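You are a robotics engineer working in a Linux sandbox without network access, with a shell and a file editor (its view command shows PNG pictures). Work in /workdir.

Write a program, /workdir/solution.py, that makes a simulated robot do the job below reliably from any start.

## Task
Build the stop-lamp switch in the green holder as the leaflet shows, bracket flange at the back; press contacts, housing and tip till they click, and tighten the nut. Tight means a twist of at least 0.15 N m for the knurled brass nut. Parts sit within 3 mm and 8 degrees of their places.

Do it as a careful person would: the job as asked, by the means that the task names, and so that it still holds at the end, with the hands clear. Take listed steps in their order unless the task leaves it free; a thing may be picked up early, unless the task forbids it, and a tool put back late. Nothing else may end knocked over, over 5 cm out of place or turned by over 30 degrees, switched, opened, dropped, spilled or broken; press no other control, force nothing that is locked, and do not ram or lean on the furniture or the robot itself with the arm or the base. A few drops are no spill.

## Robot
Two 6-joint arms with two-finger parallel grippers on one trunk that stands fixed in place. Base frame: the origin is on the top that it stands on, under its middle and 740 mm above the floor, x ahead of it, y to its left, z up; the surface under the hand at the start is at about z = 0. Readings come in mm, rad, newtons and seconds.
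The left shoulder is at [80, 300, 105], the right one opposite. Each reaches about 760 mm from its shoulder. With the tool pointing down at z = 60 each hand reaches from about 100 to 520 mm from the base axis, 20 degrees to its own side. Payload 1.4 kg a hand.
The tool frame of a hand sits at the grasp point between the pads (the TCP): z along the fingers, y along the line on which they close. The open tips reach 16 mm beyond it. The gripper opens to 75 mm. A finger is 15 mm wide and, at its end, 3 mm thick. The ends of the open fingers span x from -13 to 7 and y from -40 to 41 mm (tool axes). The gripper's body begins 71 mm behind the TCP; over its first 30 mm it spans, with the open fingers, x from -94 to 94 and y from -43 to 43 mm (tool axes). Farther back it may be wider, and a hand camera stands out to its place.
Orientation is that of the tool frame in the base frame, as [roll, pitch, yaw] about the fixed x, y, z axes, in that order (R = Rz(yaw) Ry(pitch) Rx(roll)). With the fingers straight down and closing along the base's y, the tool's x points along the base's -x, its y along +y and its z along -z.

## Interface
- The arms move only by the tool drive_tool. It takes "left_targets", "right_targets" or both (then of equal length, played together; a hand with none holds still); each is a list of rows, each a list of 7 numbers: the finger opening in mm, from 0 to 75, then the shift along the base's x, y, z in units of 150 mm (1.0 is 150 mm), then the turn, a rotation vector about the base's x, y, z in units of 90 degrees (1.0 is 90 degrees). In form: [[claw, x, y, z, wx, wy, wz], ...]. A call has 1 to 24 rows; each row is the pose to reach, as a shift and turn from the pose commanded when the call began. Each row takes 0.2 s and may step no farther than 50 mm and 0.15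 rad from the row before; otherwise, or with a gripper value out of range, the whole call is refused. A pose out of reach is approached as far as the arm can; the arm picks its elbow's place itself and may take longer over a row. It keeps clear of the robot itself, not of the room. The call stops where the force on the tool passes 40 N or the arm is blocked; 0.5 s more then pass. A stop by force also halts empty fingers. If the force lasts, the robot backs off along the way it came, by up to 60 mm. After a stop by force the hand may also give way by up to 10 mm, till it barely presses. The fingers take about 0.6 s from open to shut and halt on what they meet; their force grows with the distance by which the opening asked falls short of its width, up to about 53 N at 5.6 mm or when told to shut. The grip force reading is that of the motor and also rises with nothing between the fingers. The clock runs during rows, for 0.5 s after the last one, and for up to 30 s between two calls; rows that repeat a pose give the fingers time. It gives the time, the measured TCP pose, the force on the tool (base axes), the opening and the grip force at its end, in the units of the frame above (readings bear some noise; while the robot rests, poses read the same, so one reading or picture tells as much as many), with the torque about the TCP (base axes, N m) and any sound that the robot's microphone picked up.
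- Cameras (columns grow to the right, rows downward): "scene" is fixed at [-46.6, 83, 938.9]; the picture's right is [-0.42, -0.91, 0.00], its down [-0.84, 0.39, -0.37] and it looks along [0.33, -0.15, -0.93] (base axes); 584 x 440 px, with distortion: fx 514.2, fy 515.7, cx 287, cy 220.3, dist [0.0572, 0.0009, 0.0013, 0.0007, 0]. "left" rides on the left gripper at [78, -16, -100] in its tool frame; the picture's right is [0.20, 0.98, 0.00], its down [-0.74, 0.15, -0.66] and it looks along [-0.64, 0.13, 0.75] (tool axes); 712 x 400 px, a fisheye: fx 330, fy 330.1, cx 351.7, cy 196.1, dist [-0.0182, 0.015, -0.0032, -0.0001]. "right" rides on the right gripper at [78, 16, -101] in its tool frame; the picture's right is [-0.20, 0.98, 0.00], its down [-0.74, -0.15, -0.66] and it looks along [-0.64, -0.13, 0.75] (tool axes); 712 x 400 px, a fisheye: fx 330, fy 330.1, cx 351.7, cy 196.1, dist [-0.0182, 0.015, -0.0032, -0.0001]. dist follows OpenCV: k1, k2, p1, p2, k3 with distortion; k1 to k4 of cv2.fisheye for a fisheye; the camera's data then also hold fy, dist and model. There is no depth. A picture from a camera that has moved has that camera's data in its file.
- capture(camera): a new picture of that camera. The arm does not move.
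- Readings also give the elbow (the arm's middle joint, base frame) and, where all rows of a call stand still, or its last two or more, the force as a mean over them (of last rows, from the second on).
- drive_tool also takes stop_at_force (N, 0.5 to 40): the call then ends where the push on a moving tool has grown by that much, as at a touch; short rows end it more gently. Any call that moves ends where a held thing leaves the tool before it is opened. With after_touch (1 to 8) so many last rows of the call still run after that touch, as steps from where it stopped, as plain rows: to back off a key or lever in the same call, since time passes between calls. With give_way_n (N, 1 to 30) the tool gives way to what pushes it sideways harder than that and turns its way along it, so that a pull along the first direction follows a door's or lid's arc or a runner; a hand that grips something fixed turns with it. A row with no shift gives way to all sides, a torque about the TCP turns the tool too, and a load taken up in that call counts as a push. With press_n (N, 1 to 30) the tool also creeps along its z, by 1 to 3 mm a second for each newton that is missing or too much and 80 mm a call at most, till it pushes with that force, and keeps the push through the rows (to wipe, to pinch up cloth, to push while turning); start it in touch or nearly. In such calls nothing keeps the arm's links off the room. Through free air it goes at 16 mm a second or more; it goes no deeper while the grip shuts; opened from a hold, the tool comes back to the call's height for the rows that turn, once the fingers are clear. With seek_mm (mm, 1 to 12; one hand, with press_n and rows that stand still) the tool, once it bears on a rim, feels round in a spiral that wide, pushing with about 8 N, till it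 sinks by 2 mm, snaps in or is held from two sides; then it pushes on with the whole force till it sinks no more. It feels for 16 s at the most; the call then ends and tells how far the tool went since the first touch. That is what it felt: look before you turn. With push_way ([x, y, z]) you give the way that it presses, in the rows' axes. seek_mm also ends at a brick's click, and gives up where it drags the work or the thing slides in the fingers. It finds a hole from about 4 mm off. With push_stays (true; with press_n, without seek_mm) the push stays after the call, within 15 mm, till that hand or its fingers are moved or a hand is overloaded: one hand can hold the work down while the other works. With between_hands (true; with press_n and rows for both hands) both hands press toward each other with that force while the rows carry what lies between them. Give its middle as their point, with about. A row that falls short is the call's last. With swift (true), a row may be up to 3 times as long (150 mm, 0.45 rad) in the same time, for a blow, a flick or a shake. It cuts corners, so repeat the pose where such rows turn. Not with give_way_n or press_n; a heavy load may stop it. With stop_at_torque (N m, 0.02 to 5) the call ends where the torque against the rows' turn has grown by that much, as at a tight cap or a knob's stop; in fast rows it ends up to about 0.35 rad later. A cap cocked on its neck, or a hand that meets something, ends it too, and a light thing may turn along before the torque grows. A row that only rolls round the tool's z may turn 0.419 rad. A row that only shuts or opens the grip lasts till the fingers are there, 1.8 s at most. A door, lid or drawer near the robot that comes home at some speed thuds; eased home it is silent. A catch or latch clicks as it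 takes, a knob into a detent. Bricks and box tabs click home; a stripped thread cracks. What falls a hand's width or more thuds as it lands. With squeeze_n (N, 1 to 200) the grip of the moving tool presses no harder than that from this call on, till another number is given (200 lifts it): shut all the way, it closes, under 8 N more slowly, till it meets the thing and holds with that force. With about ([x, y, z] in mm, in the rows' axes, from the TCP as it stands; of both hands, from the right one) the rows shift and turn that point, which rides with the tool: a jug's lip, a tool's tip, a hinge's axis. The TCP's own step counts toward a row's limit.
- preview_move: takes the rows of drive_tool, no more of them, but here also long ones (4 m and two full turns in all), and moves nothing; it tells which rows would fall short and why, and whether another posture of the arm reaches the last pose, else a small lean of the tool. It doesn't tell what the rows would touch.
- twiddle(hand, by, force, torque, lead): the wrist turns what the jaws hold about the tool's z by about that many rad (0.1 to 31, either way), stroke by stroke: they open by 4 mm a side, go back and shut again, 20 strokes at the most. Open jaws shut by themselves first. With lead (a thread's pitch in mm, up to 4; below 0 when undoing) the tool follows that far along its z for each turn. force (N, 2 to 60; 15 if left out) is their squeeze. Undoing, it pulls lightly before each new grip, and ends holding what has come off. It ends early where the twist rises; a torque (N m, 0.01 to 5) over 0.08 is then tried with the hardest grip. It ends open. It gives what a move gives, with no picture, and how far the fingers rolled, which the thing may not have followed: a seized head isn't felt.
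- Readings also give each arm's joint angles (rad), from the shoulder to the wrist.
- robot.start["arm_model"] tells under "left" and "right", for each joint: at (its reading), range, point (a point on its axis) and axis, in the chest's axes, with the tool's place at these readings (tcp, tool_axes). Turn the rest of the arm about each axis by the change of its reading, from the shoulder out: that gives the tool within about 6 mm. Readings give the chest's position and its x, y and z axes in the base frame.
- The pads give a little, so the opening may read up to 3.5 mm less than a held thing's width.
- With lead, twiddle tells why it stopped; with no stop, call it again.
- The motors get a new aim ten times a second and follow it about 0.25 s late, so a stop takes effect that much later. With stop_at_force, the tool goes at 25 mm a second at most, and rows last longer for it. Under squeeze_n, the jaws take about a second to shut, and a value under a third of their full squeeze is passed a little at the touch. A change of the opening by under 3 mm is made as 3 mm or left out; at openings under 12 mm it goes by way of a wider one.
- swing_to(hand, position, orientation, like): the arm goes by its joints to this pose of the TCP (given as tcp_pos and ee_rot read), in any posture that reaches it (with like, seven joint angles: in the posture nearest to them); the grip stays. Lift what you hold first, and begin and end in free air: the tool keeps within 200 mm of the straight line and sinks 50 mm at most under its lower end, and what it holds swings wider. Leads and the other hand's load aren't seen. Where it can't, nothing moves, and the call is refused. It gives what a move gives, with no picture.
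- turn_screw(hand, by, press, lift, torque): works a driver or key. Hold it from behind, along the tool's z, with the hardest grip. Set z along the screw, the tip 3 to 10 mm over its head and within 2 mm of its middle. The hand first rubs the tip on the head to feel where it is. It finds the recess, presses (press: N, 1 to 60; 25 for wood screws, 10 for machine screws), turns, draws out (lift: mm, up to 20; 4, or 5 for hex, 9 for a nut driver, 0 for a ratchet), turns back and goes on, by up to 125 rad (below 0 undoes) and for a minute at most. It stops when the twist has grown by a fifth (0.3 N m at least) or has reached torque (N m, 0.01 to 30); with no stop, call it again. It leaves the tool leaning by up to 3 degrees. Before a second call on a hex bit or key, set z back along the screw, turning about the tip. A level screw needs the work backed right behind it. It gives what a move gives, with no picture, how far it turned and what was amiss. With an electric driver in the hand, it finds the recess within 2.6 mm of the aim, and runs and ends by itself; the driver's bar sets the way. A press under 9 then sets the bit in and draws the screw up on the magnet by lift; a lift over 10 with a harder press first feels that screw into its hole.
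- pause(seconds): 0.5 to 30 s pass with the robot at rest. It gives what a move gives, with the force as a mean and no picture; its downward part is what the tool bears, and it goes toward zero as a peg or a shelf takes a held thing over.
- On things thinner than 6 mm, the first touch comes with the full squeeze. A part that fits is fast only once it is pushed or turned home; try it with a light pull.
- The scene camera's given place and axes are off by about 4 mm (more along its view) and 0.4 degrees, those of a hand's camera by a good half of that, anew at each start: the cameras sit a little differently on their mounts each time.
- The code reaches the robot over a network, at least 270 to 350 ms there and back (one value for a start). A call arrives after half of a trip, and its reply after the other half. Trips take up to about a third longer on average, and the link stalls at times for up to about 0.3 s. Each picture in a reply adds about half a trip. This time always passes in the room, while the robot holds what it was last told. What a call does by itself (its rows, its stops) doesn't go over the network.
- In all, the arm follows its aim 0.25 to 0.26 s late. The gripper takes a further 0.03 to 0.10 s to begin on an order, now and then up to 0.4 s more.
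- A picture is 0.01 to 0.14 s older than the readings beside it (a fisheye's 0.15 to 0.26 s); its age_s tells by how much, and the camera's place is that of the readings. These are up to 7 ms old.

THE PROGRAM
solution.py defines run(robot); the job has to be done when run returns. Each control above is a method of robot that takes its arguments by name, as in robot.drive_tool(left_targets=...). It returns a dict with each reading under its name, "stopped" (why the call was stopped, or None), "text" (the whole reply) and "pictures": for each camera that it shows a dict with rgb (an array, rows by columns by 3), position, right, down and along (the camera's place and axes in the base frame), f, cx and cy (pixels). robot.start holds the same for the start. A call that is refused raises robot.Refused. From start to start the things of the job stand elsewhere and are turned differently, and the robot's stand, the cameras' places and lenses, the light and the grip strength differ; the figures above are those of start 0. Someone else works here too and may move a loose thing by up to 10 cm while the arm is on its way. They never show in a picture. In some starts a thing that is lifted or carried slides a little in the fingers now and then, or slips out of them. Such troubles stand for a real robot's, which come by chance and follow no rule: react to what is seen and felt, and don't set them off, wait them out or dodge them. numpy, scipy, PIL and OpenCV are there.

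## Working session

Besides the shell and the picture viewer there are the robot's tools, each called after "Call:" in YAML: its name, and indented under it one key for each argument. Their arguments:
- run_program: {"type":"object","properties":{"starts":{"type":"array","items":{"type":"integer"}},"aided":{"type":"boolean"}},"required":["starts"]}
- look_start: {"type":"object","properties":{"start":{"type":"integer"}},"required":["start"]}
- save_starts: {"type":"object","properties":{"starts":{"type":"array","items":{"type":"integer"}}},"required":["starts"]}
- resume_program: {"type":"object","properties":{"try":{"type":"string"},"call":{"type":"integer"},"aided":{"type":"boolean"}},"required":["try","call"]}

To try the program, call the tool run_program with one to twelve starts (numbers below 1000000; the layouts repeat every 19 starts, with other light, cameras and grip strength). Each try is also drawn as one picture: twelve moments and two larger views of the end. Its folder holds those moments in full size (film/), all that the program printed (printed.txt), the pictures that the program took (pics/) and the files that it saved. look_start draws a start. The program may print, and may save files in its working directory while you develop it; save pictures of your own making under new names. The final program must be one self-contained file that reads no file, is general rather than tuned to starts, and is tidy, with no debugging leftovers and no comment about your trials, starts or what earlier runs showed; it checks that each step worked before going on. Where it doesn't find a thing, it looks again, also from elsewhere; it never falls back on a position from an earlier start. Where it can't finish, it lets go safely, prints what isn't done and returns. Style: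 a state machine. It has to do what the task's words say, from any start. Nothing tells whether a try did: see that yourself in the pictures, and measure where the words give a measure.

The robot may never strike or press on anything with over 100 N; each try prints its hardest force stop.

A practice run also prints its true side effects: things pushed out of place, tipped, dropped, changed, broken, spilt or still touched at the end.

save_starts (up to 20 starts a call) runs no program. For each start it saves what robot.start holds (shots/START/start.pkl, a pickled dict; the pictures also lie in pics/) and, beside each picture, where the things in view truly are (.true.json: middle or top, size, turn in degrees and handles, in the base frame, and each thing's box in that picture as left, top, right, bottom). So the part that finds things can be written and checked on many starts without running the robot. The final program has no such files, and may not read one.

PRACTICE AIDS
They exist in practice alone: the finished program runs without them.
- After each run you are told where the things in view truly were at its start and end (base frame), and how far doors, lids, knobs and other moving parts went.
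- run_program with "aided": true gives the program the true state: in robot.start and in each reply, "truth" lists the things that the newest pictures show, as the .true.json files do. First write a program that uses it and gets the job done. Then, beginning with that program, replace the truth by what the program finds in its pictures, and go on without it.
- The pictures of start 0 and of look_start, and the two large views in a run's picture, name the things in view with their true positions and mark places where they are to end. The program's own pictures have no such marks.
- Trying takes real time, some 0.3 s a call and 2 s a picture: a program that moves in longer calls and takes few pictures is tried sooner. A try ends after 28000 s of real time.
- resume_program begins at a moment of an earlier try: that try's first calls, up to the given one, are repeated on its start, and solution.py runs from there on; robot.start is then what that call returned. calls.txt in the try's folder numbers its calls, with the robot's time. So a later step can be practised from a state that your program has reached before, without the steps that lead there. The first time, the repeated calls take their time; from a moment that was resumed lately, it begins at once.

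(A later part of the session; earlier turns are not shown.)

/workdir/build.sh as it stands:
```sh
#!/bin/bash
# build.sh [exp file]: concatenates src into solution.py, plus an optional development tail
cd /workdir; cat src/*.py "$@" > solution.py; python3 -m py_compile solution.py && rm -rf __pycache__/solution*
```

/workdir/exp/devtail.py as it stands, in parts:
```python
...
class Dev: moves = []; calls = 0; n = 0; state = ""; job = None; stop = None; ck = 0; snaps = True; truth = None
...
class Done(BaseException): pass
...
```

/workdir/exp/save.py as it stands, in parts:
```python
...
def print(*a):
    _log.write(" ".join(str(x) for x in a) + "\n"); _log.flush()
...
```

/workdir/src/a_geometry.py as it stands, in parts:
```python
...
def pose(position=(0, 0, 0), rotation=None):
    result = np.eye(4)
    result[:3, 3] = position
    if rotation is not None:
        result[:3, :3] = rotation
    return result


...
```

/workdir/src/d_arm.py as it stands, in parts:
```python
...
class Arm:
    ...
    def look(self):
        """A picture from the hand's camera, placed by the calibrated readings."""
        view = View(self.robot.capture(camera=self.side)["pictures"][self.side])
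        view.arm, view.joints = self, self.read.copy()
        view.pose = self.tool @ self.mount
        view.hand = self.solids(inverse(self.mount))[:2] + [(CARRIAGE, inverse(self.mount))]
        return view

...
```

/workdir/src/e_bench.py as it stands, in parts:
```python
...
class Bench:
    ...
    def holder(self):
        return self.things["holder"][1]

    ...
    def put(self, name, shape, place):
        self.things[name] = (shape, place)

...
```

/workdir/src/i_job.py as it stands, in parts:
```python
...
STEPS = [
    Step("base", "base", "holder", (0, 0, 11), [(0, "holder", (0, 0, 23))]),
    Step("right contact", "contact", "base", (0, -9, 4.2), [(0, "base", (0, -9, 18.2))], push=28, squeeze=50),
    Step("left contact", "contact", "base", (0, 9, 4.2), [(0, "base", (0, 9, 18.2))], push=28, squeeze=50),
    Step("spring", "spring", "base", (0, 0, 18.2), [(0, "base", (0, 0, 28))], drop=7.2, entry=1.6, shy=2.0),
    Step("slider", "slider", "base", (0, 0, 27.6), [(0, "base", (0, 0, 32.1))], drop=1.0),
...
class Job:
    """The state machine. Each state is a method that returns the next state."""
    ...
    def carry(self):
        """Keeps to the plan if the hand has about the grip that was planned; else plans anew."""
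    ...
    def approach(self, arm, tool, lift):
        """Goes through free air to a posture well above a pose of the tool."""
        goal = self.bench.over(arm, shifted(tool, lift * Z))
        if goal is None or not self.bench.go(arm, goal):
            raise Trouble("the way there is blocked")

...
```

```bash
cd /workdir && cat src/i_job.py
```

```text
# ---------------------------------------------------------------------------- the leaflet

class Step:
    """One part of the leaflet: its seat on its host and the gates that it passes on the way there.

    A gate is a height on the part's axis and a point of another thing that it has to meet.
    It is passed once the part has gone on by the entry. A shy grip stays that far short of its aim.
    """

    def __init__(self, name, kind, host, seat, gates, drop=0.0, push=0.0, squeeze=40, yaw=0.0, entry=3.0, shy=0.0):
        self.name, self.kind, self.host, self.seat, self.gates = name, KINDS[kind], host, seat, gates
        self.drop, self.push, self.squeeze, self.yaw, self.entry, self.shy = drop, push, squeeze, yaw, entry, shy


PLUNGER_TOP, NECK_TOP = ("plunger", (0, 0, 41)), ("housing", (0, 0, 51))
STEPS = [
    Step("base", "base", "holder", (0, 0, 11), [(0, "holder", (0, 0, 23))]),
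    Step("right contact", "contact", "base", (0, -9, 4.2), [(0, "base", (0, -9, 18.2))], push=28, squeeze=50),
    Step("left contact", "contact", "base", (0, 9, 4.2), [(0, "base", (0, 9, 18.2))], push=28, squeeze=50),
    Step("spring", "spring", "base", (0, 0, 18.2), [(0, "base", (0, 0, 28))], drop=7.2, entry=1.6, shy=2.0),
    Step("slider", "slider", "base", (0, 0, 27.6), [(0, "base", (0, 0, 32.1))], drop=1.0),
    Step("plunger", "plunger", "slider", (0, 0, 9.4), [(0, "slider", (0, 0, 15.9))]),
    Step("housing", "housing", "base", (0, 0, 14), [(0, *PLUNGER_TOP), (33, *PLUNGER_TOP), (0, "base", (0, 0, 18.2))],
         push=28, squeeze=50),
    Step("bracket", "bracket", "housing", (0, 0, 34.9), [(0, *PLUNGER_TOP), (0, *NECK_TOP)], drop=1.5,
         yaw=2.5 * DEG),
    Step("washer", "washer", "housing", (0, 0, 36.9), [(0, *PLUNGER_TOP), (0, *NECK_TOP)], drop=6),
    Step("nut", "nut", "housing", (0, 0, 43.9), [(0, *PLUNGER_TOP), (0, *NECK_TOP)]),
    Step("tip", "tip", "plunger", (0, 0, 34), [(0, *PLUNGER_TOP)], push=28, entry=0.2)]
NUT_DOWN, NUT_TWIST, NUT_OPENING, STROKE = 38.9, 0.2, 33.0, 120 * DEG
FIRST_CONVICTION = 4
SEARCH_ORDER = ["housing", "tip", "base", "right contact", "left contact", "slider", "bracket", "nut",
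                "plunger", "spring", "washer"]


# ---------------------------------------------------------------------------- the job

class Job:
    """The state machine. Each state is a method that returns the next state."""

    MOST_TRIES = 12

    def __init__(self, robot):
        self.bench = Bench(robot)
        self.todo, self.done = list(STEPS), []
        self.tries = self.jams = self.misses = self.conviction = self.shy = 0
        self.hold = self.goal = None
        self.leads = {step.name: [] for step in STEPS}
        self.views, self.twists, self.heights = [], [], []
        self.surveyed = self.watching = self.threaded = self.clicked = False

    def run(self, state=None):
        state = state or self.set_up
        while state is not None:
            checkpoint(self, state)  # dev
            try:
                state = state()
            except Exception as trouble:
                print(f"{self.step.name if self.todo else 'end'}: {trouble}")
                note("TROUBLE", Dev.state, trouble if isinstance(trouble, (Stopped, Trouble)) else traceback.format_exc())  # dev
                state = None if state == self.park else self.park if state == self.give_up else self.again(self.recover)
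        print("Not done: " + ", ".join(step.name for step in self.todo) if self.todo else "The switch is built.")

    def again(self, state, share=1.0):
        """The state in which to try once more, as long as the step has tries left."""
        self.tries += share
        return state if self.tries < self.MOST_TRIES else self.give_up

    @property
    def step(self):
        return self.todo[0]

    # ------------------------------------------------------------------------ states

    def set_up(self):
        """Finds the cameras' seats, the holder and the arms' errors, and looks over the table."""
        bench, attempt = self.bench, int(self.tries)
        if not attempt:
            fit_mounts(bench)
        bench.floor, self.views = Floor(), []
        for arm in (bench.left, bench.right):
            arm.sightings, arm.true.errors = [], np.zeros(len(Chain.SPREAD))
        above = bench.look_from_above()
        places = holder_candidates(above)
        if attempt or not places:
            places = spot_holder(bench, attempt) + places
        if not places:
            raise Trouble("the holder doesn't show")
        place = min(places, key=lambda place: sum(norm(place[:3, 3] - tried) < 40 for tried in bench.ruled_out))
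        note("holder", show(gap(place, pose())), len(places))  # dev
        bench.ruled_out.append(place[:3, 3])
        bench.put("holder", HOLDER, place)
        self.map_floor([above, View(bench.robot.start["pictures"]["scene"])])
        for arm in (bench.left, bench.right):
            for view in calibrate(bench, arm):
                self.map_floor([view])
                self.views.append(view)
            if len(arm.sightings) < 4:
                raise Trouble("the hand cameras don't find the holder")
            note("errors", arm.side, len(arm.sightings), (arm.true.errors / Chain.SPREAD).round(1))  # dev
            self.views += sweep(bench, arm)
            if arm is bench.left:
                bench.go(arm, bench.parking(arm))
        return self.survey

    def survey(self):
        """Finds the fixtures and the parts in the pictures taken so far."""
        bench, views = self.bench, self.views
        self.map_floor(views)
        for name in ("rack", "stand"):
            place = locate_fixture(bench, views, name)
            if place is not None:
                bench.put(name, KINDS[name].shape, place)
        for view in views:
            if not view.registered and not register(bench, view):
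                view.pose = view.arm.true.forward(view.joints)[0] @ view.arm.mount
        for step in sorted(STEPS, key=lambda step: SEARCH_ORDER.index(step.name)):
            found = locate(bench, views, step.kind, step.name, [step.kind.upright])
            for rank, (score, place) in enumerate(found[:3]):
                centre, leads = carry(place, step.kind.centre), self.leads[step.name]
                if score > (0.55 if rank else 0.3) and all(norm(centre - lead) > 40 for lead in leads):
                    leads.append(centre)
            if found and found[0][0] > 0.52:
                bench.put(step.name, step.kind.shape, found[0][1])
        self.map_floor([])
        self.views, bench.ceiling, self.surveyed = [], 45, True
        return self.next_part

    def next_part(self):
        self.tries = self.jams = self.misses = 0
        self.hold = self.goal = None
        self.threaded = self.clicked = False
        self.conviction, self.shy = FIRST_CONVICTION, self.step.shy if self.todo else 0
        self.bench.shunned, self.bench.ruled_out = [], []
        return self.find if self.todo else self.park

    def find(self):
        """Makes sure that the step's part has a known pose."""
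        bench, step = self.bench, self.step
        if step.name not in bench.things:
            place = search(bench, step.kind, step.name, self.leads[step.name], self.review)
            if place is None:
                self.tries += self.MOST_TRIES // 2
                raise Trouble("it is nowhere to be seen")
            bench.put(step.name, step.kind.shape, place)
            bench.floor.explain(step.kind.shape, place)
            self.map_floor([])
            self.conviction = FIRST_CONVICTION
        return self.plan

    def plan(self):
        """Chooses the hand, the grip and whether the part has to be put down on the way."""
        bench, step = self.bench, self.step
        place, seat = bench.things[step.name][1], self.seat_site()
        lift = max(26, seat.lift) if norm((place - seat.place)[:2, 3]) < 15 else 26
        way = best_way(bench, seat, source=Site(step.name, step.kind, place, lift))
        self.hold, self.goal, self.jams = *(way[:2] if way else (None, None)), 0
        return self.take if way else self.shove

    def shove(self):
        """Pushes a part that no grip fits over the table to where there is more room."""
        bench, step = self.bench, self.step
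        place, way = bench.things[step.name][1], way_to_shove(bench, step.name, step.kind)
        if way is None:
            raise Trouble("no grip fits")
        arm, tool, shift = way
        note("shove", arm.side, show_pose(bench, tool), shift)  # dev
        arm.grip = 0.0
        self.approach(arm, tool, 25)
        tool = shifted(tool, carry(self.sight(arm), step.kind.centre) - carry(place, step.kind.centre))
        arm.settle(shifted(tool, 18 * Z), 1.5)
        arm.lower(tool, TIP * Z, 12, -8, 1.5, 0.35, slack=3.2)
        tool = shifted(tool, (arm.tool[2, 3] - tool[2, 3]) * Z)
        if carry(tool, FINGER_ENDS)[:, 2].min() < bench.support(carry(place, step.kind.centre)) + 6:
            tool = shifted(tool, min(3, 0.25 * np.ptp(carry(place, step.kind.corners)[:, 2]) - 0.6) * Z)
            for share in (0, 0.5, 1, 0.85):
                arm.glide(shifted(tool, share * shift), 0.0)
        self.withdraw(arm, 15)
        self.forget_part(carry(place, step.kind.centre) + 0.8 * shift)
        return self.again(self.find)

    def take(self):
        """Brings the open fingers round the part, with a new look at each height."""
        bench, step, hold, arm = self.bench, self.step, self.hold, self.hold.arm
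        arm.grip = hold.opening
        self.approach(arm, hold.tool, hold.site.lift)
        heights = carry(hold.place, step.kind.corners)[:, 2]
        gaps = {lift: bench.finger_gap(shifted(hold.tool, lift * Z), hold.opening, (step.name,))
                for lift in (-1.5, *range(6, 34, 3))}
        hover = 1.4 * (gaps[-1.5] < 0 and np.ptp(heights) < 3)
        narrows = max([0] + [lift + 2 for lift, apart in gaps.items() if apart < 4.5 and lift > 0])
        above = max(narrows, heights.max() + 5 - carry(hold.tool, FINGER_ENDS)[:, 2].min())
        for lift in (above, hover + 1, hover):
            place = self.sight(arm)
            tool = place @ hold.twin @ hold.grip.pose
            if norm(gap(tool, hold.tool) * [1, 1, 1, 25, 25, 25]) > 6:
                self.withdraw(arm)
                return self.again(self.plan)
            tool = tool @ pose(self.allowance())
            if lift == hover + 1 and narrows:
                arm.settle(shifted(tool, above * Z), 0.8)
                if not arm.lower(tool, TIP * Z, above - 3, lift + 2, 3, 0.35, slack=3.2):
                    raise Trouble("a finger meets something beside it")
            miss = arm.settle(shifted(tool, lift * Z), 1.6 if lift > hover else 0.7)
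            note("take", round(lift, 1), show(gap(shifted(tool, lift * Z), arm.tool)))  # dev
            if miss[2] < -3 and self.headroom(arm.tool) > 6:
                raise Trouble("the fingers can't get down beside it")
        if norm(miss) > 1.5:
            miss = self.dip(shifted(tool, hover * Z))
        lowest = shifted(tool, (1 - self.headroom(tool)) * Z)
        doubtful = self.misses and not hover and bench.finger_gap(lowest, hold.opening) > 0.5
        if (miss[2] < -1.5 or doubtful) and self.headroom(tool) > -1 and carry(lowest, HAND_ENDS)[:, 2].min() > 8:
            self.feel_ground(lowest)
            miss = self.dip(shifted(tool, hover * Z))
        if miss[2] < -1.5 or norm(miss) > 3:
            raise Trouble("the fingers can't get down beside it")
        if hover:
            arm.lower(tool, TIP * Z, -0.6, -4, 0.8)
            note("touch", show(gap(tool, arm.tool)), arm.force)  # dev
        return self.grasp

    def grasp(self):
        """Shuts the fingers on the part, gently at first, lifts it and looks how it sits."""
        bench, step, hold, arm = self.bench, self.step, self.hold, self.hold.arm
        place, width = bench.things[step.name][1] @ hold.twin, hold.grip.width
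        for squeeze in (4, step.squeeze):
            arm.set_grip(0, squeeze_n=squeeze)
        note("shut", arm.opening, width, arm.reply[arm.side + "_gripper_force"])  # dev
        centre = carry(place, step.kind.centre)
        if not min(width - 3.6, 0.8 * width) < arm.opening < width + 1.5:
            bench.ruled_out += [centre] * (arm.opening < 1 and self.misses > 1)
            self.misses += 1
            raise Trouble("the fingers didn't close on it as planned")
        seat = shifted(inverse(arm.tool) @ place, self.allowance())
        aside = carry(seat, carry(hold.grip.pose, 12 * Z))[1]
        bench.held[arm.side] = (step.kind.shape, shifted(seat, -aside * Y))
        self.forget_part()
        top = shifted(arm.tool, hold.site.lift * Z)
        sunk = bench.support(centre) - carry(place, step.kind.corners)[:, 2].min()
        if sunk > 3 and not arm.draw(sunk):
            raise Trouble("it doesn't come out")
        arm.glide(top)
        self.weigh(arm, [bench.look(arm)])
        return self.carry

    def carry(self):
        """Keeps to the plan if the hand has about the grip that was planned; else plans anew."""
        bench, arm = self.bench, self.hold.arm
        grip = self.grip()
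        if self.goal is None or not grip.near(self.goal.grip):
            way = best_way(bench, self.seat_site(), arm=arm, grip=grip, toll=4 * self.jams)
            if way is None:
                return self.let_fall
            self.goal = way[0]
        self.hold = self.goal
        note("carry", show_hold(bench, self.hold))  # dev
        return self.align if self.hold.site.final else self.put_down

    def put_down(self):
        """Sets the part on the table, to be taken anew."""
        bench, hold, arm = self.bench, self.hold, self.hold.arm
        self.approach(arm, hold.tool, hold.site.lift)
        self.weigh(arm, [bench.look(arm)])
        self.move_part(shifted(hold.place, 6 * Z))
        self.sink(hold.place, 4, hold.drop or -3, 1.2, 0.3)
        self.let_go(hold.place)
        if hold.site.tips_to:
            self.forget_part()
        return self.again(self.find, 0.5)

    def let_fall(self):
        """Lets a part that can't be set down slide from the fingers just over the table."""
        bench, step, arm = self.bench, self.step, self.hold.arm
        spot = next(free_spots(bench, step.name, step.kind, arm))
        tool = pose(spot, arm.attitude(spot, 0, 15 * DEG))
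        points = np.vstack([FINGER_ENDS, carry(bench.held[arm.side][1], step.kind.corners)])
        tool = shifted(tool, (2 - carry(tool, points)[:, 2].min()) * Z)
        self.approach(arm, tool, 30)
        arm.glide(shifted(tool, 6 * Z), 0.9)
        arm.glide(tool)
        arm.set_grip(arm.opening + 14)
        self.forget_part(carry(tool, TIP * Z))
        del bench.held[arm.side]
        self.withdraw(arm, 15)
        return self.again(self.find)

    def align(self):
        """Brings the part over its seat and the left camera beside it, and measures the grip."""
< truncated lines 291-470 >
...t):
            if self.surveyed:
                self.withdraw(arm)
                bench.go(arm, bench.parking(arm))
        return None

    # ------------------------------------------------------------------------ looking

    def map_floor(self, views):
        bench = self.bench
        for view in views:
            bench.floor.carve(view)
        for thing in bench.things.values():
            bench.floor.explain(*thing)
        bench.floor.update(bench.holder[0, 3] + 50)

    def forget_part(self, point=None, step=None):
        """Drops the known pose of a step's part, but keeps in mind where to look for it."""
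        step = step or self.step
        if step.name in self.bench.things:
            self.leads[step.name][:1] = [carry(self.bench.things.pop(step.name)[1], step.kind.centre)]
        if point is not None:
            self.leads[step.name][:1] = [point]

    def review(self, view):
        """Follows or forgets the parts on the table, near the missing one, that have left their places."""
        bench = self.bench
        for step, lead in itertools.product(self.todo[1:], self.leads[self.step.name][:1]):
            if step.name not in bench.things:
                continue
            kind, place = step.kind, bench.things[step.name][1]
            centre = carry(place, kind.centre)
            if norm(centre - lead) > 80 or bench.support(centre) > 1 or view_merit(view, kind, centre) < 0.8:
                continue
            if Finder(bench, view, kind, step.name, centre, 3).refind(place)[0] < 0.25:
                self.forget_part(step=step)
                for score, place in locate(bench, [view], kind, step.name, kind.rests)[:1]:
                    if score > 0.6:
                        bench.put(step.name, kind.shape, place)
                note("review", step.name, step.name in bench.things and show_pose(bench, place))  # dev

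    def sight(self, arm):
        """The pose of the step's part in a new picture; it has to lie about where it lay.

        Its height is known better than the hand's, so a difference in height goes to the hand.
        Which way round it lies is settled by the marks in all the pictures of it.
        """
        bench, step, kind = self.bench, self.step, self.step.kind
        view, old = bench.look(arm), bench.things[step.name][1]
        register(bench, view)
        centre = carry(old, kind.centre)
        finder = Finder(bench, view, kind, step.name, centre, 8)
        remote = min(norm(centre - place[:3, 3]) for _, place in bench.fixtures()) if view.registered else np.inf
        slack, found = [2, 2, np.clip(0.009 * remote, 0.4, 1.4)], []
        for start in [old] + [old @ double for double in kind.doubles]:
            firmness = stiffness(slack, kind.play(start, 0.012), pivot=centre - start[:3, 3])
            place = hunt([view], kind, start, firmness, finder.others).pose
            found.append((finder.marked(place) if kind.doubles else 0, place))
        marks, place = found[0]
        rival_marks, rival = max(found[1:] or found, key=lambda f: f[0])
        self.conviction = min(20, self.conviction + marks - rival_marks)
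        if self.conviction < 0:
            place, self.conviction = rival, FIRST_CONVICTION - self.conviction
        score, moved = finder.score(place), carry(place, kind.centre) - centre
        note("sight", round(score, 2), [round(f[0]) for f in found] * bool(kind.doubles), view.registered, show(gap(place, old)))  # dev
        snap(self, [view], [(step.kind.shape, place)])  # dev
        if score < np.interp(norm(moved), (2, 4.5), (0.28, 0.45)):
            raise Trouble("it isn't where it was")
        arm.correct(-moved[2] * Z)
        bench.put(step.name, kind.shape, shifted(place, -moved[2] * Z))
        return bench.things[step.name][1]

    def allowance(self):
        """How far a part well off the ground is taken to lie from where one camera sees it, in the tool's axes."""
        hold = self.hold
        return self.shy * unit(hold.arm.mount[:3, 3] - TIP * Z) * (self.headroom(hold.tool) > 6 and not self.misses)

    def gripping(self, arm):
        return arm.opening > max(1.0, 0.3 * self.hold.grip.width)

    def grip(self):
        """The grip that the hand has, as last measured."""
        return Grip(inverse(self.bench.held[self.hold.arm.side][1]), self.hold.grip.width)

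    def weigh(self, arm, views):
        """Measures how the part sits in the fingers; a grip that proves too deep makes the next one shyer."""
        bench, step = self.bench, self.step
        if not self.gripping(arm):
            raise Trouble("it has left the fingers")
        tool, place = arm.tool, arm.tool @ bench.held[arm.side][1]
        pivot, others = carry(tool, (TIP - 3) * Z) - place[:3, 3], bench.near(place[:3, 3], 150)
        fits, roll = [], 0.12 if step.kind.shape.sheets else 0.045
        for slack in (0.7 * len(views), 3, 5):
            firmness = stiffness([slack, 0.6, slack], [roll, 0.05 * slack, roll], tool[:3, :3], pivot)
            fits.append(hunt(views, step.kind, place, firmness, others))
            fit = fits[-1]; note("weigh", len(views), round(fit.agreement, 2), round(fit.colour, 2), fit.count, show(gap(inverse(tool) @ fit.pose, inverse(tool) @ place)), arm.opening)  # dev
            if fits[-1].agreement > 0.55:
                break
        most = max(1, *(fit.count for fit in fits))
        fit = max(fits, key=lambda fit: fit.agreement * (fit.count / most) ** 0.3 - 0.06 * fits.index(fit))
        snap(self, views, [(step.kind.shape, fit.pose)])  # dev
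        if fit.agreement > 0.3:
            bench.held[arm.side] = (step.kind.shape, inverse(tool) @ fit.pose)
            before, now = (norm(carry(at, step.kind.centre) - views[0].eye) for at in (place, fit.pose))
            self.shy = np.clip(self.shy + 0.6 * (before - now) * (len(views) > 1), 0, 3.5)

    def watch(self):
        """Pictures of the holder from the right hand and, if it is there, from the left."""
        bench, views = self.bench, []
        for arm in (bench.right, bench.left)[:1 + self.watching]:
            view = bench.look(arm)
            if register(bench, view, ("holder",)) or arm is bench.right:
                views.append(view)
        return views

    def observe(self):
        """Measures the held part and the parts that it has to meet."""
        bench, step = self.bench, self.step
        views = self.watch()
        for name in sorted({step.host} | {gate[1] for gate in step.gates}):
            if name != "holder":
                shape, place = bench.things[name]
                others = bench.near(place[:3, 3], 90, (name,)) + bench.loads()
                fit = fit_thing(views, shape, place, stiffness([0.4, 0.4, 0.2], 0.01), others, NARROW)
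                note("host", name, round(fit.agreement, 2), fit.count, show(gap(fit.pose, place)))  # dev
                bench.put(name, shape, fit.pose)
        self.weigh(bench.right, views)

    def look_at_holder(self):
        self.watching = False
        return list(look_round(self.bench, carry(self.bench.holder, 35 * Z), 190, int(self.tries)))

    def in_place(self, step, views, sure=False, least=0.3):
        """Measures a part at its seat; whether it sits there. It stays known if it shows just above."""
        bench, seat = self.bench, self.seat(step)
        firmness = stiffness([1, 1, 2.5], [0.05, 0.05, 0.05 if step.kind.fold else 0.002])
        self.forget_part(step=step)
        for rise in (0, 6):
            fit = hunt(views, step.kind, shifted(seat, rise * Z), firmness, bench.near(seat[:3, 3], 60, (step.name,)))
            note("check", step.name, round(fit.agreement, 2), round(fit.colour, 2), fit.count, show(gap(fit.pose, seat)), show_pose(bench, fit.pose))  # dev
            snap(self, views, [(step.kind.shape, fit.pose)])  # dev
            off = np.abs(gap(fit.pose, seat))
            near = norm(off[:2]) < 2.5 and off[2] < (1.5 if step.push else 3) and off[3:].max() < 9 * DEG
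            sits = near and fit.agreement > 0.35 and fit.colour > least
            if sits or sure or (fit.agreement > 0.55 and fit.colour > 0.45):
                bench.put(step.name, step.kind.shape, seat if sure and not sits else fit.pose)
                return sits or sure
        return False

    # ------------------------------------------------------------------------ where the part belongs

    def seat(self, step=None):
        """The pose in which a step's part belongs, on its host as that stands."""
        things, step = self.bench.things, step or self.step
        frame = things["housing" if "housing" in self.done else "base" if self.done else "holder"][1]
        yaw = heading(self.bench.holder[:3, 0])
        yaw += wrap(heading(frame[:3, 0]) - yaw, np.pi)
        return pose(self.point_of(step.host, step.seat), turn(Z * (yaw + step.yaw)))

    def point_of(self, name, point):
        return carry(self.bench.things[name][1], point)

    def gates(self):
        """For each gate, how far above the seat the part meets it, and the part's pose there."""
        seat, result = self.seat(), []
        for height, name, point in self.step.gates:
            place = pose(self.point_of(name, point) - height * Z, seat[:3, :3])
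            result.append((place[2, 3] - seat[2, 3], place @ self.hold.twin))
        return result

    def seat_site(self):
        step, seat = self.step, self.seat()
        rise = self.point_of(*step.gates[0][1:])[2] - seat[2, 3]
        return Site(step.name, step.kind, seat, rise + 9, step.drop, final=True, lean_cost=3 if step.push else 1.5)

    # ------------------------------------------------------------------------ the nut

    def nut_tool(self, angle):
        """The tool's pose on the nut, an angle into a stroke."""
        place, arm = self.bench.things["nut"][1], self.bench.right
        yaw = heading(place[:3, 3] - arm.base) + STROKE / 2 - angle
        return pose(place[:3, 3] + (TIP + 3) * Z, turn(Z * yaw) @ FINGERS_DOWN)

    def grip_nut(self, squeeze):
        arm = self.bench.right
        arm.glide(self.nut_tool(-0.04), 0.7)
        arm.settle(self.nut_tool(0), 1.3)
        arm.set_grip(0, squeeze_n=squeeze)
        if not 19 < arm.opening < 25:
            raise Trouble("the fingers didn't close on it as planned")

    def nut_height(self):
        """Measures how high the nut stands on the housing."""
        bench, kind = self.bench, self.step.kind
        views, old = self.watch(), bench.things["nut"][1]
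        firmness = stiffness([0.3, 0.3, 1.2], [0.02, 0.02, 0.002])
        fit = hunt(views, kind, old, firmness, bench.near(old[:3, 3], 60, ("nut",)))
        height = carry(inverse(bench.things["housing"][1]), fit.pose[:3, 3])[2]
        snap(self, views, [(kind.shape, fit.pose)])  # dev
        if fit.colour < 0.4:
            raise Trouble("it doesn't show on the housing")
        bench.put("nut", kind.shape, pose(self.point_of("housing", max(height, NUT_DOWN) * Z), old[:3, :3]))
        return height

    # ------------------------------------------------------------------------ moving

    def part(self):
        arm = self.hold.arm
        return arm.tool @ self.bench.held[arm.side][1]

    def approach(self, arm, tool, lift):
        """Goes through free air to a posture well above a pose of the tool."""
        goal = self.bench.over(arm, shifted(tool, lift * Z))
        if goal is None or not self.bench.go(arm, goal):
            raise Trouble("the way there is blocked")

    def withdraw(self, arm, least=0):
        """Lifts the hand straight up, clear of what stands round it; False if what it holds is stuck."""
        bench = self.bench
        ends = carry(arm.tool, FINGER_ENDS)
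        if arm.side in bench.held:
            shape, seat = bench.held[arm.side]
            ends = np.vstack([ends, carry(arm.tool @ seat, shape.skin(3))])
        tops = [carry(place, np.vstack(shape.corners))[:, 2].max()
                for shape, place in bench.near(ends.mean(axis=0), 25, ("mast",))]
        rise = max(least, max([bench.ceiling] + tops) + 12 - ends[:, 2].min())
        top = shifted(arm.tool, rise * Z)
        if arm.side in bench.held and bench.distance(ends) < 1.5 and not arm.draw(min(rise, 14)):
            return False
        arm.glide(top)
        return True

    def dip(self, tool):
        """Comes down to a pose once more; gives the miss."""
        self.hold.arm.settle(shifted(tool, 4 * Z), 1.5)
        return self.hold.arm.settle(tool)

    def headroom(self, tool):
        """How high the open fingers are above what the part lies on."""
        ends = np.vstack([carry(tool @ place, FINGER.corners[0]) for place in finger_places(self.hold.opening)])
        return ends[:, 2].min() - self.bench.support(carry(self.hold.place, self.step.kind.centre))

    def feel_ground(self, lowest):
        """Learns how far the part truly is from the camera by a touch on what it lies on."""
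        arm = self.hold.arm
        if not arm.lower(lowest, TIP * Z, min(5, arm.tool[2, 3] - lowest[2, 3] - 2), -7, 1.2, slack=3.2):
            ray = carry(self.hold.place, self.step.kind.centre) - carry(arm.tool, arm.mount[:3, 3])
            note("ground", self.headroom(arm.tool), arm.force)  # dev
            if -3 < self.headroom(arm.tool) < 6.5:
                aside = ray[:2] * -ray[2] / (ray[2] ** 2 + 0.15 * ray[:2] @ ray[:2])
                arm.correct(np.r_[aside, -1] * (self.headroom(arm.tool) + 0.2))

    def rise(self):
        """How far the held part is above its seat."""
        return self.part()[2, 3] - self.seat()[2, 3]

    def move_part(self, place, trust=0.6):
        arm = self.hold.arm
        arm.glide(place @ inverse(self.bench.held[arm.side][1]), trust)
        moved(place, self.part(), arm.force)  # dev

    def sink(self, place, first, last, stride, trust=0.0):
        """Lowers the part from one height above a pose to another; False where something holds it up."""
        arm = self.hold.arm
        seat = self.bench.held[arm.side][1]
        return arm.lower(place @ inverse(seat), seat[:3, 3], first, last, stride, trust)

    def wriggle(self, place):
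        """Stirs a stuck part under a light push; the pose above which it slipped on down, or None."""
        height, swing = self.part()[2, 3] - place[2, 3], 0.25 / self.step.kind.shape.high[:2].max()
        for index, share in enumerate((1, 2, 0, -1, -2, 0)):
            stirred = nudged(place, np.r_[0.7 * np.cos(2.1 * index), 0.7 * np.sin(2.1 * index), 0, 0, 0, share * swing])
            self.move_part(shifted(stirred, (height - 2.4) * Z), 0.0)
            if self.part()[2, 3] - place[2, 3] < height - 1.3:
                return stirred
        return None

    def let_go(self, place):
        bench, arm = self.bench, self.hold.arm
        arm.set_grip(self.hold.opening)
        del bench.held[arm.side]
        bench.put(self.step.name, self.step.kind.shape, place)
        self.withdraw(arm, 15)


def run(robot):
    Job(robot).run()
```

```bash
cd /workdir && sed -n 288,475p src/i_job.py
```

```text
    def align(self):
        """Brings the part over its seat and the left camera beside it, and measures the grip."""
        bench, step, hold = self.bench, self.step, self.hold
        self.approach(bench.right, hold.tool, hold.site.lift)
        busy = [bench.right.reach(shifted(hold.tool, lift * Z)) for lift in (hold.site.lift, 0)] + [bench.right.joints]
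        path = way_to_watch(bench, step.kind.shape, shifted(hold.place, hold.site.lift * Z), busy)
        self.watching = path is not None
        if path:
            bench.left.travel(path)
        self.observe()
        if not self.grip().near(hold.grip):
            return self.again(self.carry, 0.5)
        self.move_part(shifted(self.gates()[0][1], 9 * Z), 0.9)
        return self.insert

    def insert(self):
        """Leads the part through its gates, with a new look and a new try where it stalls."""
        step, hold = self.step, self.hold
        index, stalls, hold.arm.sounds = 0, 0, ""
        while index < len(step.gates):
            rise, place = self.gates()[index]
            if self.rise() > rise + 2 or stalls:
                if self.rise() > rise + 6.5 and index:
                    self.sink(place, self.rise() - rise - 2.5, 4, 2.5)
                self.move_part(shifted(place, 4 * Z))
                self.observe()
                rise, place = self.gates()[index]
                place = shifted(place, 0.7 * (stalls > 1) * turn(Z * (2.1 * stalls + self.jams)) @ X)
            depth = min(step.entry + 1.5, rise - hold.drop)
            if self.sink(place, min(3, self.rise() - rise - 1), -depth, 1.1, 0.35) or self.rise() < rise - step.entry:
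                index, stalls = index + 1, 0
            else:
                stalls += 1
                note("stall", index, round(self.rise() - rise, 1))  # dev
                if stalls > 4:
                    raise Trouble("it jams at the entry")
        place = self.seat() @ hold.twin
        enough = max(6.3, 7.7 - step.entry) if step.push else max(hold.drop + 2.2, step.drop + 1, rise - 6)
        for _ in range(3):
            self.sink(place, self.rise() - 2, hold.drop or -2.5, 1.8)
            note("sunk to", show(gap(self.part(), self.seat() @ hold.twin)))  # dev
            place = None if self.rise() < enough else self.wriggle(place)
            if place is None:
                break
        if self.rise() > enough:
            raise Trouble("it stops short of its seat")
        return self.press if step.push else self.release

    def press(self):
        """Pushes harder and harder, following the part as it gives, till it clicks."""
        step, arm = self.step, self.bench.right
        rest, start, joints = arm.command, arm.tool, arm.joints
        for force in np.arange(4, step.push + 1, 4):
            if "snap" in arm.sounds or self.rise() < -11:
                break
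            advance = np.clip(start[2, 3] - arm.tool[2, 3] - 1, 0, 9)
            command = rest + arm.true.solve(shifted(start, -advance * Z), joints) - joints + arm.load(-force * Z)
            arm.send([(arm.command + command) / 2, command, command, command])
            note("press", force, arm.force, show(gap(self.part(), self.seat() @ self.hold.twin)))  # dev
        self.clicked = "snap" in arm.sounds
        rest = rest + arm.true.solve(shifted(start, min(0, arm.tool[2, 3] - start[2, 3] + 1) * Z), joints) - joints
        arm.send([rest + share * (arm.command - rest) for share in (0.75, 0.5, 0.25, 0, 0)])
        if not self.clicked and not -5 < self.rise() < 0.7:
            raise Trouble("it doesn't click")
        return self.release

    def release(self):
        self.let_go(self.seat())
        return self.check

    def check(self):
        """Looks whether the part sits in its place, from two more sides if that isn't clear."""
        step = self.step
        if not (self.in_place(step, self.watch(), sure=self.clicked) or self.in_place(step, self.look_at_holder())):
            raise Trouble("it doesn't sit in its place")
        return self.reach_nut if step.name == "nut" else self.tick_off

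    def reach_nut(self):
        """Sets the open fingers round the nut."""
        bench, arm = self.bench, self.bench.right
        self.threaded, self.watching, arm.grip = True, False, NUT_OPENING
        bench.go(bench.left, bench.parking(bench.left), 8)
        self.approach(arm, self.nut_tool(0), 14)
        self.nut_height()
        arm.settle(shifted(self.nut_tool(0), 11 * Z), 1.3)
        self.twists, self.heights = [], []
        return self.run_down

    def run_down(self):
        """One stroke with a grip so light that the fingers slip when the nut is down."""
        arm = self.bench.right
        self.grip_nut(10)
        arm.glide(shifted(self.nut_tool(STROKE), -0.6 * Z), 0.0)
        self.twists.append(arm.twist)
        arm.set_grip(NUT_OPENING)
        self.heights.append(self.nut_height())
        note("stroke", round(self.heights[-1], 2), self.twists[-1])  # dev
        down = sum(height < NUT_DOWN + 0.6 for height in self.heights)
        if len(self.heights) > 11 and np.mean(self.heights[-7:-3]) - 0.5 < np.mean(self.heights[-3:]) < NUT_DOWN + 2.2:
            down = 3
        if down > 2 or (down and self.twists[-1] > np.median(self.twists) + 0.08):
            return self.tighten
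        if len(self.heights) > 24:
            raise Trouble("it doesn't run down the thread")
        return self.run_down

    def tighten(self):
        """Turns on in small steps with a firm grip, till the twist stays well over that of the free nut."""
        arm, free = self.bench.right, np.median(self.twists)
        self.grip_nut(50)
        for angle in np.arange(2, 110, 2) * DEG:
            arm.glide(self.nut_tool(angle), 0.0)
            twists = [arm.twist - free]
            while twists[0] > 1.3 * NUT_TWIST and len(twists) < 5:
                arm.send([arm.command] * 2)
                twists.append(arm.twist - free)
            note("tighten", round(angle / DEG), free, np.array(twists), show(gap(arm.tool, self.nut_tool(angle))))  # dev
            if len(twists) > 2 and np.mean(twists[2:]) > NUT_TWIST:
                arm.set_grip(NUT_OPENING + 12)
                self.withdraw(arm, 15)
                print(f"nut: tightened with {np.mean(twists[2:]):.2f} N m")
                if self.nut_height() > NUT_DOWN + 2.5:
                    raise Trouble("it is tight but not down")
                return self.tick_off
        arm.set_grip(NUT_OPENING)
        return self.run_down

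    def tick_off(self):
        self.done.append(self.todo.pop(0).name)
        return self.next_part

    def recover(self):
        """Gets the hands clear and goes on from what is then known."""
        bench = self.bench
        if not self.surveyed:
            for arm in (bench.right, bench.left):
                arm.travel([bench.parking(arm)])
            return self.set_up
        arm = self.hold.arm if self.hold else min((bench.right, bench.left), key=lambda arm: arm.tool[2, 3])
        if self.hold and not self.threaded:
            bench.shunned.append(self.hold.tool)
        if arm.side in bench.held and self.gripping(arm):
            if self.withdraw(arm):
                self.jams += 1
                self.goal = self.goal if self.jams < 2 else None
                return self.carry
            if self.hold.site.final and self.rise() < 2:
                return self.release
        if arm.side in bench.held:
            self.forget_part(carry(self.part(), self.step.kind.centre))
            del bench.held[arm.side]
        arm.set_grip(max(arm.grip, arm.opening + 5, self.hold.opening if self.hold else 0, 50 * self.threaded))
        self.withdraw(arm)
        if self.threaded:
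            return self.reach_nut
        self.forget_part()
        return self.audit

    def audit(self):
        """Looks at the holder: the part may be in it, and loose parts that have left it go back on the list."""
        views = self.look_at_holder()
        if self.hold and self.in_place(self.step, views, least=0.42, sure=self.clicked):
            return self.reach_nut if self.step.name == "nut" else self.tick_off
        while self.done and views and self.step.name not in self.bench.things:
            step = STEPS[len(self.done) - 1]
            if step.push or step.name == "nut" or self.in_place(step, views):
                break
            self.todo.insert(0, step)
            self.done.pop()
        return self.find

    def give_up(self):
        """Lets go of what a hand still holds."""
        if self.hold and self.hold.arm.side in self.bench.held:
            self.withdraw(self.hold.arm)
            self.let_fall()
        return self.park

    def park(self):
        """Takes both hands away."""
        bench = self.bench
        for arm in (bench.left, bench.right):
            if self.surveyed:
                self.withdraw(arm)
                bench.go(arm, bench.parking(arm))
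        return None
```

```bash
cd /workdir && cat exp/devtail.py; cat exp/cfg_fuzz.py; diff -r bak/src_14 src
```

```text
# ---- development tail (not part of the final program)
import pickle, os, sys, time, io, traceback
np.set_printoptions(precision=2, suppress=True, linewidth=200)
_log = None
class Dev: moves = []; calls = 0; n = 0; state = ""; job = None; stop = None; ck = 0; snaps = True; truth = None
def note(*a):
    global _log
    if _log is None: _log = open(Dev.logname if hasattr(Dev, "logname") else "log.txt", "a")
    if Dev.moves: m, Dev.moves = Dev.moves, []; note("moves", " ".join(m))
    _log.write(f"[{Dev.calls}] " + " ".join(str(x) for x in a) + "\n"); _log.flush()
def moved(place, part, force):
    Dev.moves.append("%.0f:%.1f,%.1f,%.1f" % (place[2, 3], *(part[:3, 3] - place[:3, 3])) + ("(%.0fN)" % force[2] if abs(force[2]) > 3 else ""))
def show(g): return "(" + " ".join("%.1f" % v for v in g[:3]) + " | " + " ".join("%.1f" % v for v in g[3:] / DEG) + ")"
def show_pose(bench, p):
    q = inverse(bench.holder) @ p
    return "<%.1f %.1f %.1f t%.0f y%.0f>" % (*q[:3, 3], np.arccos(np.clip(q[2, 2], -1, 1)) / DEG, heading(q[:3, 0]) / DEG)
def show_hold(bench, h):
    t = h.tool
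    return "{%s %s c%.1f lean%.0f cl%.0f w%.0f o%.0f d%.1f tip%s}" % (h.arm.side, show_pose(bench, h.place), h.cost, np.arccos(min(1, -t[2, 2])) / DEG, heading(t[:3, 1]) / DEG, h.grip.width, h.opening, h.drop, carry(h.grip.pose, TIP * Z).round(1))
def overlay(view, things, centre, half, size=300, others=()):
    sc = size / (2 * half); c = view.project(centre); x0, y0 = c - half
    M = np.array([[sc, 0, -x0 * sc], [0, sc, -y0 * sc]])
    o = cv2.warpAffine(view.rgb[..., ::-1], M, (size, size), flags=cv2.INTER_CUBIC); raw = o.copy()
    for s, t in things:
        p, _ = view.seen_edges(s, t, others)
        for u in view.project(carry(t, p)) @ M[:, :2].T + M[:, 2]: cv2.circle(o, (int(u[0] * 8), int(u[1] * 8)), 7, (0, 0, 255), -1, cv2.LINE_AA, 3)
    return np.vstack([raw, o])
def view_data(v):
    return dict(rgb=v.rgb, f=v.focal[0], fy=v.focal[1], cx=v.middle[0], cy=v.middle[1], dist=v.dist, model="fisheye" if v.fisheye else "x",
                position=v.pose[:3, 3], right=v.pose[:3, 0], down=v.pose[:3, 1], along=v.pose[:3, 2])
def snap(job, views, things):
    if not Dev.snaps: return
    os.makedirs("snap", exist_ok=True); shape, place = things[0]
    c = carry(place, np.vstack(shape.corners)); mid = (c.min(0) + c.max(0)) / 2; r = max(14, 0.75 * norm(np.ptp(c, axis=0)))
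    others = [t for t in job.bench.near(mid, 90) if t[0] is not shape or norm(t[1][:3, 3] - place[:3, 3]) > 8]
    name = "snap/%04d_%s_%s" % (Dev.calls, job.step.name.replace(" ", ""), Dev.state)
    cv2.imwrite(name + ".jpg", np.hstack([overlay(v, things, mid, r * v.scale_at(mid), others=others) for v in views]), [1, 90])
    dump(dict(views=views, things=dict(job.bench.things), part=things[0], held=dict(job.bench.held)), name + ".pkl")
def _registry():
    g = globals(); reg = {}
    for k, v in list(g.items()):
        if isinstance(v, Shape) or (isinstance(v, type) and v.__module__ == Shape.__module__): reg[k] = v
    for k, K in KINDS.items():
        reg["kind " + k] = K; reg.setdefault("shape " + k, K.shape)
    for s in STEPS: reg["step " + s.name] = s
    return reg
class _P(pickle.Pickler):
    def __init__(s, f, arms=True): super().__init__(f); s.ids = {id(v): k for k, v in reversed(_registry().items())}; s.arms = arms
    def persistent_id(s, o):
        if isinstance(o, Proxy): return "robot"
        if isinstance(o, Arm) and not s.arms: return "none"
        if isinstance(o, View): return ("view", view_data(o), {k: v for k, v in o.__dict__.items() if k not in ("tints", "rgb", "blind")})
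        return s.ids.get(id(o))
class _U(pickle.Unpickler):
    def persistent_load(s, k):
        if k == "robot": return s.robot
        if k == "none": return None
        if isinstance(k, tuple):
            v = View(k[1]); v.__dict__.update(k[2]); return v
        return s.reg[k]
def dump(o, path, arms=False):
    with open(path, "wb") as f: _P(f, arms).dump(o)
def load(path, robot=None):
    u = _U(open(path, "rb")); u.robot = robot; u.reg = _registry(); return u.load()
def trace(arm, batch):
    with open("trace.pkl", "ab") as f: pickle.dump(dict(call=Dev.calls, side=arm.side, state=Dev.state, before=arm.command, batch=np.array(batch), read=arm.read, way=arm.way, reply={k: v for k, v in arm.reply.items() if k != "pictures"}), f)
def _setstate(s, d):
    for k, v in (d[1] if isinstance(d, tuple) else d).items(): setattr(s, k, v)
Hold.__setstate__ = _setstate; Site.tips_to = None
class Done(BaseException): pass
def checkpoint(job, state):
    Dev.state = state.__name__; Dev.job = job
    name = job.todo[0].name.replace(" ", "") if job.todo else "end"
    if Dev.state in ("find", "insert", "recover", "give_up", "park", "survey", "put_down", "tighten", "audit", "let_fall"): note("==", Dev.state, name, "t=%.0f cpu=%.0f mem=%.0f" % (job.bench.right.reply["t"], time.process_time(), __import__("resource").getrusage(0).ru_maxrss / 1024))
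    if Dev.snaps and Dev.state not in ("run_down", "tick_off", "next_part", "release"):
        os.makedirs("ck", exist_ok=True)
        dump(dict(job=job, state=Dev.state, calls=Dev.calls), "ck/%04d_%s_%s.pkl" % (Dev.calls, name, Dev.state), True)
    if Dev.stop and Dev.stop(name, Dev.state): raise Done()
class Proxy:
    def __init__(s, robot): s.r, s.start, s.Refused = robot, robot.start, robot.Refused
    def __getattr__(s, k):
        f = getattr(s.r, k)
        def call(**kw):
            Dev.calls += 1
            r = f(**kw)
            if r.get("truth"): Dev.truth = r["truth"]
            if r.get("stopped"): note("STOPPED", k, r["stopped"])
            extra = {a: b for a, b in r.items() if not a.startswith(("left_", "right_", "chest", "right joints", "left joints")) and a not in ("t", "text", "pictures", "stopped", "truth", "taken", "stops so far", "head pan, tilt")}
            if extra: note("EXTRA", k, extra)
            return r
        return call
def run(robot):
    cfg = {}; os.makedirs("ck", exist_ok=True)
    exec(open("/workdir/exp/cfg.py").read(), globals(), cfg)
    Dev.stop = cfg.get("stop"); p = Proxy(robot)
    try:
        if "arm_model" not in robot.start or robot.start["t"] > 0:
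            d = load(cfg["resume"], p); job = d["job"]; Dev.calls = d["calls"]
            if "hook" in cfg: cfg["hook"](job)
            for a in (job.bench.right, job.bench.left): a.__dict__.setdefault("sounds", "")
            job.run(getattr(job, cfg.get("state") or d["state"]))
        else:
            job = Job(p)
            if "patch" in cfg: cfg["patch"](job)
            job.run()
    except Done: pass
    except Exception:
        note(traceback.format_exc()); print(traceback.format_exc()[-900:])
def patch(job):
    import os
    k = 0
    while True:
        try: os.mkdir("/tmp/scatter_%d" % k); break
        except FileExistsError: k += 1
    rng = np.random.default_rng(k + int(time.time()) // 10000)
    PLAN = [("slider", "left contact"), ("tip", "bracket"), ("left contact", "spring"), ("base", "washer"), ("bracket", "nut"),
            ("plunger", "slider"), ("housing", "tip"), ("spring", "base"), ("washer", "plunger")][k % 9]
    note("FUZZ", k, PLAN)
    bench, V, S = job.bench, {}, dict(cycle=0, calls=0, t0=0, which=0, force=False, n=0)
    by = {s.name: s for s in STEPS}
    def true_of(point):
        word = job.step.name.split()[-1]
        c = [t for t in Dev.truth or [] if t["name"].endswith(word) and "switch plunger" not in t["name"]]
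        t = min(c, key=lambda t: norm(np.array(t["centre"]) - point), default=None)
        return t and "true %s t%s y%s" % (t["centre"], t.get("tilt"), t.get("yaw"))
    def begin(name):
        for s in STEPS: bench.things.pop("v " + s.name, None)
        for s in STEPS[:STEPS.index(by[name])]: bench.put("v " + s.name, s.kind.shape, V[s.name])
        job.todo = [by[name]] + [s for s in STEPS if s.name != name]; job.done = []
        S["calls"], S["n"] = Dev.calls, 0
    def next_part():
        if not V:
            V["holder"] = bench.holder
            for s in STEPS: V[s.name] = pose(carry(V[s.host], s.seat), bench.holder[:3, :3])
            job.seat = lambda step=None: V[(step or job.step).name]
            job.point_of = lambda name, point: carry(V[name], point)
            begin(PLAN[0])
        t = bench.right.reply["t"]
        if t > 1500: return job.park
        if S["which"] == 0 and t > 800: S["which"] = 1; begin(PLAN[1])
        Job.next_part(job); S["calls"] = Dev.calls
        return job.find
    def plan():
        place = bench.things[job.step.name][1]; c = carry(place, job.step.kind.centre)
        note("FOUND", job.step.name, c.round(), show_pose(bench, place), true_of(c))
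        if S["force"]: S["force"] = False; job.hold = None; return job.shove
        return Job.plan(job)
    def align():
        arm, hold = bench.right, job.hold
        job.approach(arm, hold.tool, hold.site.lift); bench.look(arm)
        note("CYCLE ok", job.step.name, S["n"], "tries", job.tries, "calls", Dev.calls - S["calls"], true_of(job.part()[:3, 3])); S["n"] += 1
        for _ in range(200):
            p = bench.holder[:3, 3] + [rng.uniform(-190, 70), rng.uniform(-230, 190), rng.uniform(75, 125)]
            if norm((p - bench.holder[:3, 3])[:2]) < 55: continue
            q = arm.reach(pose(p, arm.attitude(p, *rng.uniform([-1.5, -0.6, -0.7], [1.5, 0.7, 0.7]))))
            if q is not None and bench.clearance(arm, q) > 10 and bench.go(arm, q): break
        arm.set_grip(arm.opening + 14)
        note("DROP", show_pose(bench, job.part()))
        job.forget_part(carry(job.part(), job.step.kind.centre)); del bench.held["right"]
        S["force"] = rng.uniform() < 0.15
        return job.next_part
    def give_up():
        note("CYCLE FAIL", job.step.name, S["n"], "calls", Dev.calls - S["calls"])
        try: Job.give_up(job)
        except Exception: pass
        if S["which"]: return job.park
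        S["which"] = 1; begin(PLAN[1]); return job.next_part
    def audit(): return job.find
    for f in (next_part, plan, align, give_up, audit): setattr(job, f.__name__, f)
    Job.__getstate__ = lambda s: {a: b for a, b in s.__dict__.items() if not callable(b)}
diff -r bak/src_14/d_arm.py src/d_arm.py
157a158,163
>     def own_gap(self, joints):
>         """How far the palm and the camera keep from the upper arm; the robot goes by its readings in this."""
>         tool, _, points = self.told.links(joints)
>         balls = points[1] + np.linspace(0, 0.8, 5)[:, None] * (points[2] - points[1])
>         return (cdist(carry(tool, self.palm.skin(18)), balls) - BALL_RADII[:5]).min() + 2
> 
diff -r bak/src_14/e_bench.py src/e_bench.py
159,160c159
<         own = cdist(palm, balls[:5]) - BALL_RADII[:5] - np.where(arm.palm.skin(18)[:, :1] > 30, -3, 10)
<         return float(min(palm[:, 2].min(), self.room(palm, skip), links.min(), own.min()))
---
>         return float(min(palm[:, 2].min(), self.room(palm, skip), links.min(), arm.own_gap(joints)))
diff -r bak/src_14/g_plan.py src/g_plan.py
225c225
<     angles = sorted(itertools.product(np.arange(-90, 91, 45), np.arange(-30, 46, 15), np.arange(-45, 46, 15)),
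---
>     angles = sorted(itertools.product(np.arange(-90, 91, 45), np.arange(-45, 46, 15), np.arange(-45, 46, 15)),
```

```bash
cd /workdir && cat > exp/cfg_nut.py <<'EOF'
def patch(job):
    bench, V = job.bench, {}
    by = {s.name: s for s in STEPS}
    def next_part():
        V["holder"] = bench.holder
        for s in STEPS: V[s.name] = pose(carry(V[s.host], s.seat), bench.holder[:3, :3])
        job.seat = lambda step=None: V[(step or job.step).name]
        job.point_of = lambda name, point: carry(V[name], point)
        for s in STEPS[:STEPS.index(by["nut"])]: bench.put("v " + s.name, s.kind.shape, V[s.name])
        job.todo = [by["nut"]] + [s for s in STEPS if s.name != "nut"]; job.done = []
        Job.next_part(job)
        return job.find
    def align():
        arm, hold = bench.right, job.hold
        job.approach(arm, hold.tool, hold.site.lift); bench.look(arm)
        print("carried; tries", job.tries, "calls", Dev.calls)
        raise Done()
    def audit(): return job.find
    for f in (next_part, align, audit): setattr(job, f.__name__, f)
    Job.__getstate__ = lambda s: {a: b for a, b in s.__dict__.items() if not callable(b)}
EOF
cp exp/cfg_nut.py exp/cfg.py && ./build.sh exp/devtail.py && du -sh runs && df -h /workdir | tail -1
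```

```text
24G	runs
/dev/vda        252G   26G   56G  32% /
```

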